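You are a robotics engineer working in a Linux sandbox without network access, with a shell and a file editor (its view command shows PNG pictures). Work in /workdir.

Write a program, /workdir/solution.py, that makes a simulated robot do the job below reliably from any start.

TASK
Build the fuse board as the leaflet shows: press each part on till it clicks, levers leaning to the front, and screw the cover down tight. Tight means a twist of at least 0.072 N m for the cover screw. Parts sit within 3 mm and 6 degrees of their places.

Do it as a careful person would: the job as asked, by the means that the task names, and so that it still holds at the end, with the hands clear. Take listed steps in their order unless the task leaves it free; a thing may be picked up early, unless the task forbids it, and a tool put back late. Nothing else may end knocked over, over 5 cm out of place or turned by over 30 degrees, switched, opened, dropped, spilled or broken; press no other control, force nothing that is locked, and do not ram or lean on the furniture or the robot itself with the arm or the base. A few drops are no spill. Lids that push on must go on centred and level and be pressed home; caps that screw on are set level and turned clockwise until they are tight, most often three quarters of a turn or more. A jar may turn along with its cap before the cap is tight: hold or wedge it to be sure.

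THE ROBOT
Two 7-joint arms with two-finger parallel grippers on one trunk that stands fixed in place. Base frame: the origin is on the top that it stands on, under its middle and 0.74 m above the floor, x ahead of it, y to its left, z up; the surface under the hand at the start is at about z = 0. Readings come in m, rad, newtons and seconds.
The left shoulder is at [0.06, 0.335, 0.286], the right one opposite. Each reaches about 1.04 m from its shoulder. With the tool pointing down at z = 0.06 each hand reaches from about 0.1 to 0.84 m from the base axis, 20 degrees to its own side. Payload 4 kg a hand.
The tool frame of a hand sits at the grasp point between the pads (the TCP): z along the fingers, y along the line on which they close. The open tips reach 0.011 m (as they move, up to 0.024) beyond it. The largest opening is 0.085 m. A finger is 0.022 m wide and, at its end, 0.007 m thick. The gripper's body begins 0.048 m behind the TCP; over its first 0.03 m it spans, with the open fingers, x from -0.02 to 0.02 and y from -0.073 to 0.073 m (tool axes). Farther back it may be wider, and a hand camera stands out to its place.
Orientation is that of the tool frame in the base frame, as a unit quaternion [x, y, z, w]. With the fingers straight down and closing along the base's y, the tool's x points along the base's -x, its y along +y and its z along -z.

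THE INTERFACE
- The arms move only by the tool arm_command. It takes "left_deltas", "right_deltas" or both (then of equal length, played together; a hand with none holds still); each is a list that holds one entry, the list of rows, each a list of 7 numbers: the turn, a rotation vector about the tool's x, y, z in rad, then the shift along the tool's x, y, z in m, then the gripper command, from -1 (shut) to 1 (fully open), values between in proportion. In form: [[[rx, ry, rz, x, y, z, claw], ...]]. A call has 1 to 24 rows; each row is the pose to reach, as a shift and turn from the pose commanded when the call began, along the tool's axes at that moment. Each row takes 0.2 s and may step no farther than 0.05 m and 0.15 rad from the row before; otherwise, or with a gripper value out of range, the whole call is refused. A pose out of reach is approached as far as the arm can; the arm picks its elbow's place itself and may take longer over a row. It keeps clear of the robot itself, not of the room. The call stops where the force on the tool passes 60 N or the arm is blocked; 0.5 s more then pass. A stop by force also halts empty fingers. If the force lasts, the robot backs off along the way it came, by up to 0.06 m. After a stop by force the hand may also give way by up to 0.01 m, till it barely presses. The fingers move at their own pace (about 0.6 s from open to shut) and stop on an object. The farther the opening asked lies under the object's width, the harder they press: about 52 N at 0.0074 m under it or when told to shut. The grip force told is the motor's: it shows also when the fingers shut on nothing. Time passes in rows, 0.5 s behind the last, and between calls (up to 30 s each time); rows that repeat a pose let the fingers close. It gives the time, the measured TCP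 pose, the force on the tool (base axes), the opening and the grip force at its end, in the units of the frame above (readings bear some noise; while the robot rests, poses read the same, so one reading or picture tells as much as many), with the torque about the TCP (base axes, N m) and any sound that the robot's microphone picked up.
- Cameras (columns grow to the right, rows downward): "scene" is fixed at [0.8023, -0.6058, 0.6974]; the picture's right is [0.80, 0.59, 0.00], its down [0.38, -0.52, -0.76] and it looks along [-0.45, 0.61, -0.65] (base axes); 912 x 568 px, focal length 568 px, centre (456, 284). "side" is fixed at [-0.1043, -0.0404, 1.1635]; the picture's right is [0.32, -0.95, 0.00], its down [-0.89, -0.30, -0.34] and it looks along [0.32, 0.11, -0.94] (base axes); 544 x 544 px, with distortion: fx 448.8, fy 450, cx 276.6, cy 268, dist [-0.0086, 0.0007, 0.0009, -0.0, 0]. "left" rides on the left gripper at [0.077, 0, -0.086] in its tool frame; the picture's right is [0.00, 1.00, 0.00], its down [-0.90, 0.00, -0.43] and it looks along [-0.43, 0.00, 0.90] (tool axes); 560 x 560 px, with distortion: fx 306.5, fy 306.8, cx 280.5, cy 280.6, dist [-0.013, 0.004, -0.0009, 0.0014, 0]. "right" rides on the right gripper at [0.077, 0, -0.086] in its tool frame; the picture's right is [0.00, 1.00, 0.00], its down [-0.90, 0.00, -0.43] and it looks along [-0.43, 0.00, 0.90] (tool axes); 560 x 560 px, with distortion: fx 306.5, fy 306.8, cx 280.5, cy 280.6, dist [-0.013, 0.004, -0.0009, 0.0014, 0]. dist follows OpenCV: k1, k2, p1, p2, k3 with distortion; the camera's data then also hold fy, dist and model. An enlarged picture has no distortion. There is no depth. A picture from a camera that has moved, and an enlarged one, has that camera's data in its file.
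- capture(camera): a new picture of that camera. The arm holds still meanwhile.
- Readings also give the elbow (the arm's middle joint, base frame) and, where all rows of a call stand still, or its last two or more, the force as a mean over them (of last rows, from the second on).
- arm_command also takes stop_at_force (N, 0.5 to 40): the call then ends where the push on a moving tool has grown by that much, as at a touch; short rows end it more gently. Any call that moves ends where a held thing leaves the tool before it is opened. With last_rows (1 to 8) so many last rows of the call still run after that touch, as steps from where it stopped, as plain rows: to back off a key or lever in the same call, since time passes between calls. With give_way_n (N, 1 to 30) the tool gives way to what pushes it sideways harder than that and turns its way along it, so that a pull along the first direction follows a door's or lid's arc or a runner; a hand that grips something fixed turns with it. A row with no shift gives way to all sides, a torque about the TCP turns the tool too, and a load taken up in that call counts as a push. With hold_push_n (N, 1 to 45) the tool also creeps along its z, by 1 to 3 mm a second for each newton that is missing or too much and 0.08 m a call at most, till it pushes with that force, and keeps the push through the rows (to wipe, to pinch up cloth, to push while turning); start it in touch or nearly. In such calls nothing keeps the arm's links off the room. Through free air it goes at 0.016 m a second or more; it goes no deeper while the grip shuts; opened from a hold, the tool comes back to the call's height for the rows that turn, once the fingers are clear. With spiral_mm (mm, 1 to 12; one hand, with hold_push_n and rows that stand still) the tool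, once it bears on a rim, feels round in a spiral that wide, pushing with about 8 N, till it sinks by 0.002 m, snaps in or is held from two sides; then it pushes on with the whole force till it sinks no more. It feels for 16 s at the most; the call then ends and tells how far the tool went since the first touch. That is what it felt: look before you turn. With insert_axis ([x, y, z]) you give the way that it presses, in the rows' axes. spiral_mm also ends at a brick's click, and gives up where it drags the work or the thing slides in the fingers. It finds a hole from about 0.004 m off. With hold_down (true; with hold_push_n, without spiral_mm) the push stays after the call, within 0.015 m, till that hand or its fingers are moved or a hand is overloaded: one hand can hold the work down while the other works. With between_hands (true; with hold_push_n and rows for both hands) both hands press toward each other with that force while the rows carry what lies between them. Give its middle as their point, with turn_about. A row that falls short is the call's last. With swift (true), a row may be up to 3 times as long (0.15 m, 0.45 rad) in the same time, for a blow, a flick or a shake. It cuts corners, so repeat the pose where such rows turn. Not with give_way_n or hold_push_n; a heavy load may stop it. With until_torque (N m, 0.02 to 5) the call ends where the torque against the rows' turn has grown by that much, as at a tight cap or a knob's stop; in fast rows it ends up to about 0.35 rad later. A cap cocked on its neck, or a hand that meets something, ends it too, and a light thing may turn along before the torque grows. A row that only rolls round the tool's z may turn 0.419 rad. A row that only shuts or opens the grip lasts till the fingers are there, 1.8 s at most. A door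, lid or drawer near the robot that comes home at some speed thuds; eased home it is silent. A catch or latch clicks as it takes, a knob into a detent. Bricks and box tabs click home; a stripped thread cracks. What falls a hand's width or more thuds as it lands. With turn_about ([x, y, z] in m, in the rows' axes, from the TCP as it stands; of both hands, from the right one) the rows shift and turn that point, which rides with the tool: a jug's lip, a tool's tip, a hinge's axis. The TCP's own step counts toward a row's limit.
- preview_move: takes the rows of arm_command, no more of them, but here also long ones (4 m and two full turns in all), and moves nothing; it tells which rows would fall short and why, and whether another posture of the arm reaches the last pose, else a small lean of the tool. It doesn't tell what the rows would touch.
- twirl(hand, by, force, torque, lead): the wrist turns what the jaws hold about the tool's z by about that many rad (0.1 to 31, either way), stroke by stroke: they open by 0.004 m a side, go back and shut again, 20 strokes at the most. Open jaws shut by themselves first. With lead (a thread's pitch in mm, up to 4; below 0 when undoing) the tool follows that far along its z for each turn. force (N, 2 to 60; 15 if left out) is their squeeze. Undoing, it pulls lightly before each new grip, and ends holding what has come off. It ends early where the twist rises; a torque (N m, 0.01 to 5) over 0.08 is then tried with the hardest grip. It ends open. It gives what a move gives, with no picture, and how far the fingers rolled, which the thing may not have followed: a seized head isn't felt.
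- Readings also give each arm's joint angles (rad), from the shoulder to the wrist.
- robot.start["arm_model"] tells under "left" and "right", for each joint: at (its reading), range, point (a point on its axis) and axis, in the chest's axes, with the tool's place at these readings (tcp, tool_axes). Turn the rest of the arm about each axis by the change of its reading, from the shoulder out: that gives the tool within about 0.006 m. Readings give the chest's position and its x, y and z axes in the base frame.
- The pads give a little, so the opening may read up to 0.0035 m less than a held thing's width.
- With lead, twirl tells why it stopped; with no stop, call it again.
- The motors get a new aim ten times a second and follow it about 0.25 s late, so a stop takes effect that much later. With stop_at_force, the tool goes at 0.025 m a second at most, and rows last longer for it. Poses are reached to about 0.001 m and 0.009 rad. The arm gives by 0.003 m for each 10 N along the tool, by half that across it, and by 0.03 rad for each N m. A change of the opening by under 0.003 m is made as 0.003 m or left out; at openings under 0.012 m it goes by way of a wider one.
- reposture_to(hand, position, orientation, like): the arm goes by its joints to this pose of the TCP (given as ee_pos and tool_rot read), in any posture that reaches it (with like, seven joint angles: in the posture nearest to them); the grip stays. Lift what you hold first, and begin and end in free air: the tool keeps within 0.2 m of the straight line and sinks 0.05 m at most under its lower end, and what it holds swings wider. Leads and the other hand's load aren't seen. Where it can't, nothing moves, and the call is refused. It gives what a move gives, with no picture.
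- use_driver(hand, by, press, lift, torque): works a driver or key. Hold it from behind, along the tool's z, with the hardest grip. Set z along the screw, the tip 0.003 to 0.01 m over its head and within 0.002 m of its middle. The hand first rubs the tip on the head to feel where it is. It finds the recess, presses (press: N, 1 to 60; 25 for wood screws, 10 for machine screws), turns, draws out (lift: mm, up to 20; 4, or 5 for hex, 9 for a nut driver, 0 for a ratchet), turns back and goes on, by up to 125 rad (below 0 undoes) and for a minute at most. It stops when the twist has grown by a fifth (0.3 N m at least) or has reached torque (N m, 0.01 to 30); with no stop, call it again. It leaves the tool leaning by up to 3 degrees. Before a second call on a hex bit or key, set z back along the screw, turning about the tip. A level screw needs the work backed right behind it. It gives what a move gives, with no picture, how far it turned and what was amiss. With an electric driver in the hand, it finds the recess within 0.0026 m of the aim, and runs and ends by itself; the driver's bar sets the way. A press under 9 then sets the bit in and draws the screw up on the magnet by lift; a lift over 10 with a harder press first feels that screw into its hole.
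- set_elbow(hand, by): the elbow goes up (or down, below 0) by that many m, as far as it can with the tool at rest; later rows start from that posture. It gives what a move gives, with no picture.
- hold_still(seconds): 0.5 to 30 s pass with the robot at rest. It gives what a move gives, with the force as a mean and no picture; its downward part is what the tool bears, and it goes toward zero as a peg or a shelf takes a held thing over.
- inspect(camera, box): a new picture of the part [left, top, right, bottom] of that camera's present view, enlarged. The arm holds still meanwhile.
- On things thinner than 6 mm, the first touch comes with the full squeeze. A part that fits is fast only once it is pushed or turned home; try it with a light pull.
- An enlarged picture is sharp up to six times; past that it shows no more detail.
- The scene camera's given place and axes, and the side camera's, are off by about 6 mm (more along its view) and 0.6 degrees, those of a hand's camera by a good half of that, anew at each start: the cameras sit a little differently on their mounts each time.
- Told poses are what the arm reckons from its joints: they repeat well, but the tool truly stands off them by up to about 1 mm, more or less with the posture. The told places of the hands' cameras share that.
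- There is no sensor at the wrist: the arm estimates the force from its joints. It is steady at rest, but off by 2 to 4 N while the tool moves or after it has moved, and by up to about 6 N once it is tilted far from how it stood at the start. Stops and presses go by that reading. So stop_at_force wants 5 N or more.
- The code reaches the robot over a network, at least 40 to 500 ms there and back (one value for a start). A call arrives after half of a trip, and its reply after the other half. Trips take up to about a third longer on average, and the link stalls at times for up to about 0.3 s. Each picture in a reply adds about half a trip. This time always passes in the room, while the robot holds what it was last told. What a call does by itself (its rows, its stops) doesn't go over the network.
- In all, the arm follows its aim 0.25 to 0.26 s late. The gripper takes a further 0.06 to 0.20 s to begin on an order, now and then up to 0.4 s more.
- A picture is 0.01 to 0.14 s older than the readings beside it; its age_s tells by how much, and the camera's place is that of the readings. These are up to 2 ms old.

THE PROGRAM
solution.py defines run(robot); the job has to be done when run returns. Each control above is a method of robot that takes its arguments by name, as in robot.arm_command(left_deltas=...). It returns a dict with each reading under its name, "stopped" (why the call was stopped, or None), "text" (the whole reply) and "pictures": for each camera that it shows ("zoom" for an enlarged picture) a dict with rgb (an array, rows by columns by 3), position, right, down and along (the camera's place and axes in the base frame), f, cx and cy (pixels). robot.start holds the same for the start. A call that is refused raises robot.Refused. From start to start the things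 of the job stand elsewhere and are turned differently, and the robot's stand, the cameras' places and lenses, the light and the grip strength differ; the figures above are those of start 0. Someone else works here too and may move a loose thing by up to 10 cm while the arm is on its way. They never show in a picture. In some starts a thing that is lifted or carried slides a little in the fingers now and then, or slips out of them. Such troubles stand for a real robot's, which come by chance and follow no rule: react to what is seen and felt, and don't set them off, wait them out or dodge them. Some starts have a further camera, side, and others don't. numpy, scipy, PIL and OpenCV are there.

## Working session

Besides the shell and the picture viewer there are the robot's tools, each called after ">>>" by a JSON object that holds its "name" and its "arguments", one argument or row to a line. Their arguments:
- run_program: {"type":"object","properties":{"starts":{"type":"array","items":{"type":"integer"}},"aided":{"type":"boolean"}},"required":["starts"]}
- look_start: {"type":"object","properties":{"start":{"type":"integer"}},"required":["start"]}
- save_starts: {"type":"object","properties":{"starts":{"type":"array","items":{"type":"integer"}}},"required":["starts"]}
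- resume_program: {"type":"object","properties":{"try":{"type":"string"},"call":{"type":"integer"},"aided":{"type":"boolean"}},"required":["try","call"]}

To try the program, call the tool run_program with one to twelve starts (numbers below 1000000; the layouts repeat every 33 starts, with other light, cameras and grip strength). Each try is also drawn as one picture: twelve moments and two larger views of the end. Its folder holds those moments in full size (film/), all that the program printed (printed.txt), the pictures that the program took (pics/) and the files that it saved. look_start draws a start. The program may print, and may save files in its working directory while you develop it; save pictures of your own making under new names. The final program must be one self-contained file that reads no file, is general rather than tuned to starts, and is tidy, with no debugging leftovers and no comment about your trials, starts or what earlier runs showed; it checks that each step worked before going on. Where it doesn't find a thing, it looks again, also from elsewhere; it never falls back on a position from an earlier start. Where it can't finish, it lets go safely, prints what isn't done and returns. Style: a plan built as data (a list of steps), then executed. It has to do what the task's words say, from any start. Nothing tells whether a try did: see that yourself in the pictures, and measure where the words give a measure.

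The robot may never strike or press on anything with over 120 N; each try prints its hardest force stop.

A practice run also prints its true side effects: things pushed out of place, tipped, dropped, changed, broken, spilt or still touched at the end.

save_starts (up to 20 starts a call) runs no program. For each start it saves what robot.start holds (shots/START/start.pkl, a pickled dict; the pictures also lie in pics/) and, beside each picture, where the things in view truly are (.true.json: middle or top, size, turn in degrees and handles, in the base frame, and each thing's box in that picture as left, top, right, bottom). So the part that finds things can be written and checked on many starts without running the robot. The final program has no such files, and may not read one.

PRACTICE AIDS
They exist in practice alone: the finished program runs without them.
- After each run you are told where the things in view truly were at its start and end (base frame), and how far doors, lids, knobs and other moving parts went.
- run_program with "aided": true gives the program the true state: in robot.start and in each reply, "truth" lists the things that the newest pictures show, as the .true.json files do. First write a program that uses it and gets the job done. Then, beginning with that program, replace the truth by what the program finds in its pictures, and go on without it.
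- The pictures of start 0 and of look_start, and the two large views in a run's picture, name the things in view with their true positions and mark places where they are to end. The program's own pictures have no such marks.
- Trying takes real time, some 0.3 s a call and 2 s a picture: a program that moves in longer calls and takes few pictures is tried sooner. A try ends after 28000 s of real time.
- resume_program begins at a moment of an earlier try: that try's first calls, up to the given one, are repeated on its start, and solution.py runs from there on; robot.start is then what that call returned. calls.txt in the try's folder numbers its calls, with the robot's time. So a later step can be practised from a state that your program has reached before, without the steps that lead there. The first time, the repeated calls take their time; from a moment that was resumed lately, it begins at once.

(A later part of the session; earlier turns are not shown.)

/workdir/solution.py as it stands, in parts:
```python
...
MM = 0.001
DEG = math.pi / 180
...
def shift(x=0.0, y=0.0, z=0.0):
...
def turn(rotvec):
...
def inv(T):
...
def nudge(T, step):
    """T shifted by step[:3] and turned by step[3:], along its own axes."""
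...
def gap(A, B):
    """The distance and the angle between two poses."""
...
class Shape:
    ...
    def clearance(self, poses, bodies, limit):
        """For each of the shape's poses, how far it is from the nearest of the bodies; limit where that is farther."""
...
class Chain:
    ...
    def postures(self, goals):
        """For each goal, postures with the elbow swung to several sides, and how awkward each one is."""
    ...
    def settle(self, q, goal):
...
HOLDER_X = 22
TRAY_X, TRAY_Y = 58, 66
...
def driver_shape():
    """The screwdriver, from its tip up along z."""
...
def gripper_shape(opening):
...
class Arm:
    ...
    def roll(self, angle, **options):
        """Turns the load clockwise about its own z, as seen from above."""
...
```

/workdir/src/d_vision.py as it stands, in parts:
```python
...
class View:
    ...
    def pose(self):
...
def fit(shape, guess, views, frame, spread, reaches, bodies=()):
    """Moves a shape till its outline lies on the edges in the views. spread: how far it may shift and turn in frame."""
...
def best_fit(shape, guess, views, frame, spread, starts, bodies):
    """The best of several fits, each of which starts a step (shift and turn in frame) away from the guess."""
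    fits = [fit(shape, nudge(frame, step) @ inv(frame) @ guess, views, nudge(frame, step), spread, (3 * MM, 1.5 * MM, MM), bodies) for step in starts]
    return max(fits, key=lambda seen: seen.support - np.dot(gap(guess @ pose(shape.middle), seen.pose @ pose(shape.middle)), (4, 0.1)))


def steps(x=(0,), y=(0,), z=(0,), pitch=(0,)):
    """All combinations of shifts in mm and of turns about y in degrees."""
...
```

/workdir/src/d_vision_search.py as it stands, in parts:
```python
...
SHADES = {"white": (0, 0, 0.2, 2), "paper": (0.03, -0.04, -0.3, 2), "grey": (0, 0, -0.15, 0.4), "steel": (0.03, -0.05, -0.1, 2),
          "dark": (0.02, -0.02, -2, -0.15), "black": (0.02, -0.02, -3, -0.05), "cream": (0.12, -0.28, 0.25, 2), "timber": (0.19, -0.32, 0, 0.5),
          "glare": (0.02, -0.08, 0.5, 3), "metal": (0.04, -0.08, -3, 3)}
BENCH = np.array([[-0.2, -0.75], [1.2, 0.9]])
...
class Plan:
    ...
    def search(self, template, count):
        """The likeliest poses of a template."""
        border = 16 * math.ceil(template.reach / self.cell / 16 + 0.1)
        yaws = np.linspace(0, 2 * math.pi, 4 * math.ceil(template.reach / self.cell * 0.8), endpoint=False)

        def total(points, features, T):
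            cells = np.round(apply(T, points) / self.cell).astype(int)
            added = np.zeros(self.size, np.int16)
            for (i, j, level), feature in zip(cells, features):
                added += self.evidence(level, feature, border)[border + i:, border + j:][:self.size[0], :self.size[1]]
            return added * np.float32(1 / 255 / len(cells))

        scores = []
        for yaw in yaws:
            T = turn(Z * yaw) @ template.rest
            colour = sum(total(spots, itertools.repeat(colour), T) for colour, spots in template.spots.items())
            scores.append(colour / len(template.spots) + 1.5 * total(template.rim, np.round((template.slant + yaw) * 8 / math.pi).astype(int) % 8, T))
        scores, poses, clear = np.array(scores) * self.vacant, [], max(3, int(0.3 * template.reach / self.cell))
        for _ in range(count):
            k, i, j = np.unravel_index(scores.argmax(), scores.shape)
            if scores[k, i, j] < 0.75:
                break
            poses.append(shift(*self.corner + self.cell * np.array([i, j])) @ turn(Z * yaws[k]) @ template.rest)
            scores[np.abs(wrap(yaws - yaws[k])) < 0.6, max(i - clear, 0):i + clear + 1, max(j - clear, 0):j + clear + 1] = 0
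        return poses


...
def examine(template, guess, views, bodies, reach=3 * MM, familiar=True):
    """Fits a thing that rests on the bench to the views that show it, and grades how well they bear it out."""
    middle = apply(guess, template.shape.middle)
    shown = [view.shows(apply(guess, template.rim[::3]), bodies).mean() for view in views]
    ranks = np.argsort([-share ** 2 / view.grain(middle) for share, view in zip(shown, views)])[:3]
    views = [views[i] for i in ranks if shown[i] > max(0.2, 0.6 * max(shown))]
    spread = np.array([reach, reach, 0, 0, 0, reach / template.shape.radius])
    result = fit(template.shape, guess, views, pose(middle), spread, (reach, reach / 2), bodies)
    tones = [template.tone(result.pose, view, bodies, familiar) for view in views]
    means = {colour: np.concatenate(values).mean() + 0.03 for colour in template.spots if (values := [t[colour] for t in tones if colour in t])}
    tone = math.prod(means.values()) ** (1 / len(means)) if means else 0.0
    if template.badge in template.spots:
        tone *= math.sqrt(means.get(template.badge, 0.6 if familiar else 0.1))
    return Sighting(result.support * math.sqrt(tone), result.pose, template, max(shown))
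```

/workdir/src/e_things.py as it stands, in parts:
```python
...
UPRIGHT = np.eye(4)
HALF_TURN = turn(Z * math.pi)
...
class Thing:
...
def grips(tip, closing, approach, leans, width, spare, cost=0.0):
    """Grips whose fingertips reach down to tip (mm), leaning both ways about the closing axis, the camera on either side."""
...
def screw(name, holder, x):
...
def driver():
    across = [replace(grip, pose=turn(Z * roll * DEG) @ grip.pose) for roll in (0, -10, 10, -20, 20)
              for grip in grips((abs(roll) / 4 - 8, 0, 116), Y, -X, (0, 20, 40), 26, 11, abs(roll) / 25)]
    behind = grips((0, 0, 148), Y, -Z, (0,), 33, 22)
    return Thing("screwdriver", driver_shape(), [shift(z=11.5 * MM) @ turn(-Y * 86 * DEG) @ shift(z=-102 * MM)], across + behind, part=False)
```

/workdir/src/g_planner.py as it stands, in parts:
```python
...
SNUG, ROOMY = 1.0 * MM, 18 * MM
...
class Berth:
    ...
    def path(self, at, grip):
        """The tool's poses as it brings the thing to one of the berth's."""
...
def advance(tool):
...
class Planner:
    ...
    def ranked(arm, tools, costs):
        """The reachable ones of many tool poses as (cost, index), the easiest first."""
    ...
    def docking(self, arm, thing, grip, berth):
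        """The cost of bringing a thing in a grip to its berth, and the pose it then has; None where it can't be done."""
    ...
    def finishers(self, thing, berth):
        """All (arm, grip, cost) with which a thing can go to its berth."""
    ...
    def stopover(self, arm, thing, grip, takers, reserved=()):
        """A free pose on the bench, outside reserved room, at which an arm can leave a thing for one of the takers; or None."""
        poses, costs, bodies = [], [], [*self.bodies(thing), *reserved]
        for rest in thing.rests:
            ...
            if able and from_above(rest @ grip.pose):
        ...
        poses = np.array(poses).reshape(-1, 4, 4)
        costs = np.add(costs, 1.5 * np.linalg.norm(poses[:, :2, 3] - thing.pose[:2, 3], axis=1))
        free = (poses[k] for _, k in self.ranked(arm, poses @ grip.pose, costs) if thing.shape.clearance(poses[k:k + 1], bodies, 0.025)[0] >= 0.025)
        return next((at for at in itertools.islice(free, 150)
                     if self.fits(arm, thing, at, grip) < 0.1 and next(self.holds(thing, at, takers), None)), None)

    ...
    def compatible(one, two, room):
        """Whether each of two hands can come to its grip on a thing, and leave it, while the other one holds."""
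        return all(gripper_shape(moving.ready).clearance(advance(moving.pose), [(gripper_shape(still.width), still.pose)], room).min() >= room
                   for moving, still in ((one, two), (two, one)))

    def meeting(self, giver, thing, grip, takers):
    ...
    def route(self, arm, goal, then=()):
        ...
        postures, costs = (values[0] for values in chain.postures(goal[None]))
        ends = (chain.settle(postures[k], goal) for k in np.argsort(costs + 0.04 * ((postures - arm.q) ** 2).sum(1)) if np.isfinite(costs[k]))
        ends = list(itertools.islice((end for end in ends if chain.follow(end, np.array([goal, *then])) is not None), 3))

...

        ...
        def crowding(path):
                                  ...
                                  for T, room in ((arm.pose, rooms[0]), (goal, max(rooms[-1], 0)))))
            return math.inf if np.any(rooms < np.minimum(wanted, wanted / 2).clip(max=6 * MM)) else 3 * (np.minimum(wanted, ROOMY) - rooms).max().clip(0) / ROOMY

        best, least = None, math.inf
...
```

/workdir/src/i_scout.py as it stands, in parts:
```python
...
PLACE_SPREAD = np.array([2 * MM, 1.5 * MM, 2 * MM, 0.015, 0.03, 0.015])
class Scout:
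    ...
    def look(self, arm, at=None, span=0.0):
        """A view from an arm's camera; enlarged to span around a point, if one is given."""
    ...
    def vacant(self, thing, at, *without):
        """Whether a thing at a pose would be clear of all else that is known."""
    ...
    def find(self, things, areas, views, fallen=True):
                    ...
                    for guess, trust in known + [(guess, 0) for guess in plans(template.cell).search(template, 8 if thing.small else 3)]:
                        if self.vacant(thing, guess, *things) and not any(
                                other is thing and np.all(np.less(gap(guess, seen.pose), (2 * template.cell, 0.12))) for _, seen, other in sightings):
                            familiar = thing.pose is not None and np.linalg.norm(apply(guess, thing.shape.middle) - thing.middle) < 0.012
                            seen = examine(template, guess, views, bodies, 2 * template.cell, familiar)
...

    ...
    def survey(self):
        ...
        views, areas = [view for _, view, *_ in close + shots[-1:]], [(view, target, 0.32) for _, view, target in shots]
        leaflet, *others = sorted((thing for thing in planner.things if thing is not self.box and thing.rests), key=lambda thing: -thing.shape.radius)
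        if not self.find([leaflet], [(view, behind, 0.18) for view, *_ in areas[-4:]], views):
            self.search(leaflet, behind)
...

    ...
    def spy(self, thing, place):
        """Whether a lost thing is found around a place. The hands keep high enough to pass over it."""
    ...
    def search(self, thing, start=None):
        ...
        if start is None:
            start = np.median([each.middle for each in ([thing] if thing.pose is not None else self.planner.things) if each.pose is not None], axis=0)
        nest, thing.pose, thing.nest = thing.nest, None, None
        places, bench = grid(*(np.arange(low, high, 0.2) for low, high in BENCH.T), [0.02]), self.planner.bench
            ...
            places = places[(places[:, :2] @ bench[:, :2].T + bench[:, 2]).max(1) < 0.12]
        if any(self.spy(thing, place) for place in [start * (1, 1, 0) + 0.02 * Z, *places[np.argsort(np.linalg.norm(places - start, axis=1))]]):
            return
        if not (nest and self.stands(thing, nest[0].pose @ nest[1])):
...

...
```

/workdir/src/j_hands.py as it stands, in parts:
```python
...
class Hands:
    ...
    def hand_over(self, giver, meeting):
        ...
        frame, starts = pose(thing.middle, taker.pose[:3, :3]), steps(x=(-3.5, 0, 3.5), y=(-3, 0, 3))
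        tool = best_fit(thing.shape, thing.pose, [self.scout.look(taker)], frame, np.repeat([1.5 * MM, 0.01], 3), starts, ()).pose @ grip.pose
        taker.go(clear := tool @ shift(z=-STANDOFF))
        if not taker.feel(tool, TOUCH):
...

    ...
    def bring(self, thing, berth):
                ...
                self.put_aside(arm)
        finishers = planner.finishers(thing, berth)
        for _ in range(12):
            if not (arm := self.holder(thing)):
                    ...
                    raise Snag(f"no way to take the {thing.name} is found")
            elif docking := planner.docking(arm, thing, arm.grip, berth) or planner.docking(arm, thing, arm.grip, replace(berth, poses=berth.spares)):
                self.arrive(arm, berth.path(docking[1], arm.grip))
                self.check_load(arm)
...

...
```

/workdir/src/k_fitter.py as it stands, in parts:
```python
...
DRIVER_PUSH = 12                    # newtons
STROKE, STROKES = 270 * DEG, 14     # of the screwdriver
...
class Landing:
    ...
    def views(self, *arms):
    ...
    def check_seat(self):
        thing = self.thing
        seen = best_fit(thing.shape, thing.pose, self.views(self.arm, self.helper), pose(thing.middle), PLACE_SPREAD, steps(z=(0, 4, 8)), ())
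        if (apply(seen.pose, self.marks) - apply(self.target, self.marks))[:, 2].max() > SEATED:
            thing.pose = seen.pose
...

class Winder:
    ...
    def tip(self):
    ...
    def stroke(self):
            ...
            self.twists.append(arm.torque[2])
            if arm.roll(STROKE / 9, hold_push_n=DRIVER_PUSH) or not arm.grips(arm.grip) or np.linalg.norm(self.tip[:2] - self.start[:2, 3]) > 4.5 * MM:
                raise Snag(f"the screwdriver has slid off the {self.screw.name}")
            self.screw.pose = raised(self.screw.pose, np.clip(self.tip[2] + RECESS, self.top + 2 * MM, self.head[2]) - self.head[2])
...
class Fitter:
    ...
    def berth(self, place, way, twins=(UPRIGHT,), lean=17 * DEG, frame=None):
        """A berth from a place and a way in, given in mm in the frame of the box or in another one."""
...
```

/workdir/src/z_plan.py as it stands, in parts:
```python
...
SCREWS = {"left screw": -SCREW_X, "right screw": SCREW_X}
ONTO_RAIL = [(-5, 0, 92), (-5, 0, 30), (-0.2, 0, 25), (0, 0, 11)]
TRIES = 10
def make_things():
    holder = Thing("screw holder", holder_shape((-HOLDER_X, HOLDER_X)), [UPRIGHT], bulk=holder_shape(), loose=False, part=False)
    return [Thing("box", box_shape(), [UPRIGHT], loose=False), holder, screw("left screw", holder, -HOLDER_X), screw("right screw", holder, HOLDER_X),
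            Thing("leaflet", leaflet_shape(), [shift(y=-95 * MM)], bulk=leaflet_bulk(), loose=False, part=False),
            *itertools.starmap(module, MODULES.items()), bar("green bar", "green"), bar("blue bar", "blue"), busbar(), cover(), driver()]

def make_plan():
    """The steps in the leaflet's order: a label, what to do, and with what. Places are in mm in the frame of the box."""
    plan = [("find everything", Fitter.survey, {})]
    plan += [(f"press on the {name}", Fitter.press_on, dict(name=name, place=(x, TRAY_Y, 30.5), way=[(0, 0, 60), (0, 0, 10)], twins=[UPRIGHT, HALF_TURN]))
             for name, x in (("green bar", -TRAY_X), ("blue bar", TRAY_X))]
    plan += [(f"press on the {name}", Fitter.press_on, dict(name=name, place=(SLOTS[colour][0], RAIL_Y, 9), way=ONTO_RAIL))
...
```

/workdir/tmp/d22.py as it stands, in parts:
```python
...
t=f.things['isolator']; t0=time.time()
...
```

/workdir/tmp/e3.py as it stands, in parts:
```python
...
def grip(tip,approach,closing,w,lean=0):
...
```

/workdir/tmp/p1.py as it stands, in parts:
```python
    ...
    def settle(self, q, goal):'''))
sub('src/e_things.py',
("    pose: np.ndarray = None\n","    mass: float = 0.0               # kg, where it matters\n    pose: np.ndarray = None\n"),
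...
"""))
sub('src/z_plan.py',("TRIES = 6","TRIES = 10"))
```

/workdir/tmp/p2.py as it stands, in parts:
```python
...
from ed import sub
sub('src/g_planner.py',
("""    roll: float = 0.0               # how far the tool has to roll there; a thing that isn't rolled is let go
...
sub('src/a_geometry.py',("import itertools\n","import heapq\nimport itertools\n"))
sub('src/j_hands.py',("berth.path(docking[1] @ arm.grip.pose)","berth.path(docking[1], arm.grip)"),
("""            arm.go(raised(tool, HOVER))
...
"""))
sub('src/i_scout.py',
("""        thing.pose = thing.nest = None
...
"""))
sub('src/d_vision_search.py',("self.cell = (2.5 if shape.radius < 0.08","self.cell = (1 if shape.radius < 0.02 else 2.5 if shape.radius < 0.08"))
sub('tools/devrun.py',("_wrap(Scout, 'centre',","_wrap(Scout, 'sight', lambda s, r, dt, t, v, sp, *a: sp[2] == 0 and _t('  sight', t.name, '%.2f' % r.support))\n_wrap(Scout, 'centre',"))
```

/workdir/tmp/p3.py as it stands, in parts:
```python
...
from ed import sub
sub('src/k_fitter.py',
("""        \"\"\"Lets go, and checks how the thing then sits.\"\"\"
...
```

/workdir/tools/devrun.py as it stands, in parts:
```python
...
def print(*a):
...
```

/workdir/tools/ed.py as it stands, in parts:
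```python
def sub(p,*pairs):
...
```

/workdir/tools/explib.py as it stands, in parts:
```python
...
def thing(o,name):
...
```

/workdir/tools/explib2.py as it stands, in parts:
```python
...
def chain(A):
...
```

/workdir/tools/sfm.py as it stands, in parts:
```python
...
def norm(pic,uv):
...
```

```bash
cd /workdir && cp -r src tmp/src_c13a && python - <<'E'
import sys; sys.path.insert(0,'tools')
from ed import sub
sub('src/d_vision.py',
("""    fits = [fit(shape, nudge(frame, step) @ inv(frame) @ guess, views, nudge(frame, step), spread, (3 * MM, 1.5 * MM, MM), bodies) for step in starts]
""","""    frames = [nudge(frame, step) for step in starts]
    fits = [fit(shape, moved @ inv(frame) @ guess, views, moved, spread, (3 * MM, 1.5 * MM, MM), bodies) for moved in frames]
"""))
sub('src/d_vision_search.py',
(""""cream": (0.12, -0.28, 0.25, 2), "timber": (0.19, -0.32, 0, 0.5),
          "glare\"""",""""cream": (0.12, -0.28, 0.25, 2),
          "timber": (0.19, -0.32, 0, 0.5), "glare\""""),
("""            scores.append(colour / len(template.spots) + 1.5 * total(template.rim, np.round((template.slant + yaw) * 8 / math.pi).astype(int) % 8, T))
""","""            slants = np.round((template.slant + yaw) * 8 / math.pi).astype(int) % 8
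            scores.append(colour / len(template.spots) + 1.5 * total(template.rim, slants, T))
"""),
("""    means = {colour: np.concatenate(values).mean() + 0.03 for colour in template.spots if (values := [t[colour] for t in tones if colour in t])}
""","""    means = {colour: np.concatenate(values).mean() + 0.03
             for colour in template.spots if (values := [each[colour] for each in tones if colour in each])}
"""))
sub('src/e_things.py',
("""    return Thing("screwdriver", driver_shape(), [shift(z=11.5 * MM) @ turn(-Y * 86 * DEG) @ shift(z=-102 * MM)], across + behind, part=False)
""","""    rest = shift(z=11.5 * MM) @ turn(-Y * 86 * DEG) @ shift(z=-102 * MM)
    return Thing("screwdriver", driver_shape(), [rest], across + behind, part=False)
"""))
sub('src/g_planner.py',
("""        free = (poses[k] for _, k in self.ranked(arm, poses @ grip.pose, costs) if thing.shape.clearance(poses[k:k + 1], bodies, 0.025)[0] >= 0.025)
""","""        free = (poses[k] for _, k in self.ranked(arm, poses @ grip.pose, costs)
                if thing.shape.clearance(poses[k:k + 1], bodies, 0.025)[0] >= 0.025)
"""),
("""        return all(gripper_shape(moving.ready).clearance(advance(moving.pose), [(gripper_shape(still.width), still.pose)], room).min() >= room
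                   for moving, still in ((one, two), (two, one)))
""","""        gaps = (gripper_shape(moving.ready).clearance(advance(moving.pose), [(gripper_shape(still.width), still.pose)], room)
                for moving, still in ((one, two), (two, one)))
        return all(along.min() >= room for along in gaps)
"""),
("""        ends = (chain.settle(postures[k], goal) for k in np.argsort(costs + 0.04 * ((postures - arm.q) ** 2).sum(1)) if np.isfinite(costs[k]))
""","""        order = np.argsort(costs + 0.04 * ((postures - arm.q) ** 2).sum(1))
        ends = (chain.settle(postures[k], goal) for k in order if np.isfinite(costs[k]))
"""),
("""            return math.inf if np.any(rooms < np.minimum(wanted, wanted / 2).clip(max=6 * MM)) else 3 * (np.minimum(wanted, ROOMY) - rooms).max().clip(0) / ROOMY
""","""            if np.any(rooms < np.minimum(wanted, wanted / 2).clip(max=6 * MM)):
                return math.inf
            return 3 * (np.minimum(wanted, ROOMY) - rooms).max().clip(0) / ROOMY
"""))
sub('src/i_scout.py',
("""                        if self.vacant(thing, guess, *things) and not any(
                                other is thing and np.all(np.less(gap(guess, seen.pose), (2 * template.cell, 0.12))) for _, seen, other in sightings):
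""","""                        gaps = (gap(guess, seen.pose) for _, seen, other in sightings if other is thing)
                        if self.vacant(thing, guess, *things) and not any(far < 2 * template.cell and angle < 0.12 for far, angle in gaps):
"""),
("""        leaflet, *others = sorted((thing for thing in planner.things if thing is not self.box and thing.rests), key=lambda thing: -thing.shape.radius)
""","""        wanted = [thing for thing in planner.things if thing is not self.box and thing.rests]
        leaflet, *others = sorted(wanted, key=lambda thing: -thing.shape.radius)
"""),
("""            start = np.median([each.middle for each in ([thing] if thing.pose is not None else self.planner.things) if each.pose is not None], axis=0)
""","""            known = [each.middle for each in self.planner.things if each.pose is not None]
            start = np.median(known, axis=0) if thing.pose is None else thing.middle
"""),
("""        if any(self.spy(thing, place) for place in [start * (1, 1, 0) + 0.02 * Z, *places[np.argsort(np.linalg.norm(places - start, axis=1))]]):
""","""        places = places[np.argsort(np.linalg.norm(places - start, axis=1))]
        if any(self.spy(thing, place) for place in [start * (1, 1, 0) + 0.02 * Z, *places]):
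"""))
sub('src/j_hands.py',
("""        tool = best_fit(thing.shape, thing.pose, [self.scout.look(taker)], frame, np.repeat([1.5 * MM, 0.01], 3), starts, ()).pose @ grip.pose
""","""        seen = best_fit(thing.shape, thing.pose, [self.scout.look(taker)], frame, np.repeat([1.5 * MM, 0.01], 3), starts, ())
        tool = seen.pose @ grip.pose
"""),
("""            elif docking := planner.docking(arm, thing, arm.grip, berth) or planner.docking(arm, thing, arm.grip, replace(berth, poses=berth.spares)):
""","""            elif docking := planner.docking(arm, thing, arm.grip, berth) or planner.docking(arm, thing, arm.grip, spare):
"""),
("""        finishers = planner.finishers(thing, berth)
""","""        finishers, spare = planner.finishers(thing, berth), replace(berth, poses=berth.spares)
"""))
sub('src/k_fitter.py',
("""        thing = self.thing
        seen = best_fit(thing.shape, thing.pose, self.views(self.arm, self.helper), pose(thing.middle), PLACE_SPREAD, steps(z=(0, 4, 8)), ())
""","""        thing, views = self.thing, self.views(self.arm, self.helper)
        seen = best_fit(thing.shape, thing.pose, views, pose(thing.middle), PLACE_SPREAD, steps(z=(0, 4, 8)), ())
"""),
("""            if arm.roll(STROKE / 9, hold_push_n=DRIVER_PUSH) or not arm.grips(arm.grip) or np.linalg.norm(self.tip[:2] - self.start[:2, 3]) > 4.5 * MM:
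""","""            stopped = arm.roll(STROKE / 9, hold_push_n=DRIVER_PUSH)
            if stopped or not arm.grips(arm.grip) or np.linalg.norm(self.tip[:2] - self.start[:2, 3]) > 4.5 * MM:
"""))
sub('src/z_plan.py',
("""loose=False), holder, screw("left screw", holder, -HOLDER_X), screw("right screw", holder, HOLDER_X),
""","""loose=False),
            holder, screw("left screw", holder, -HOLDER_X), screw("right screw", holder, HOLDER_X),
"""),
("""    plan += [(f"press on the {name}", Fitter.press_on, dict(name=name, place=(x, TRAY_Y, 30.5), way=[(0, 0, 60), (0, 0, 10)], twins=[UPRIGHT, HALF_TURN]))
""","""    plan += [(f"press on the {name}", Fitter.press_on, dict(name=name, place=(x, TRAY_Y, 30.5), way=INTO_TRAY, twins=[UPRIGHT, HALF_TURN]))
"""),
("""ONTO_RAIL = ""","""INTO_TRAY = [(0, 0, 60), (0, 0, 10)]
ONTO_RAIL = """))
E
grep -n '.\{141,\}' src/*.py; python tools/build.py final; python -c "
import solution as s; print(len(s.make_plan()), len(s.make_things()))"; python tmp/d22.py | head -4; tail -30 solution.py
```

```text
20 19
[-0.52 -0.32 -0.  ] [0.43 0.42 0.27]
[ 0.4  -0.02  0.02] []
blank [ 0.36 -0.1   0.04] 0.3427751064300537
   right 0.10695112773392451 [ 0.47 -0.12  0.  ] 0.4736008644104004
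             for name, x in SCREWS.items()]
    plan += [(f"tighten the {name}", Fitter.tighten, dict(name=name, way=[(0, 0, 28), (0, 0, 9)])) for name in SCREWS]
    return plan + [("put the screwdriver back", Fitter.put_back, dict(name="screwdriver")), ("take the hands away", Fitter.withdraw, {})]


def carry_out(fitter, action, arguments):
    """Does one step, taking it up again after each snag."""
    for arm in fitter.arms:
        arm.errand, arm.shunned = None, []
    for attempt in range(TRIES):
        try:
            if attempt:
                fitter.hands.take_stock()
            return action(fitter, **arguments)
        except Snag as snag:
            print(f"  {snag}")
    raise Stuck("it went wrong too often")


def run(robot):
    fitter, plan = Fitter(robot, make_things()), make_plan()
    for index, (label, action, arguments) in enumerate(plan):
        print(label)
        try:
            carry_out(fitter, action, arguments)
        except Exception as reason:
            fitter.give_up()
            print(f"Stopped: {reason}. Not done: {'; '.join(step[0] for step in plan[index:])}.")
            return
    print("The fuse board is built.")
```

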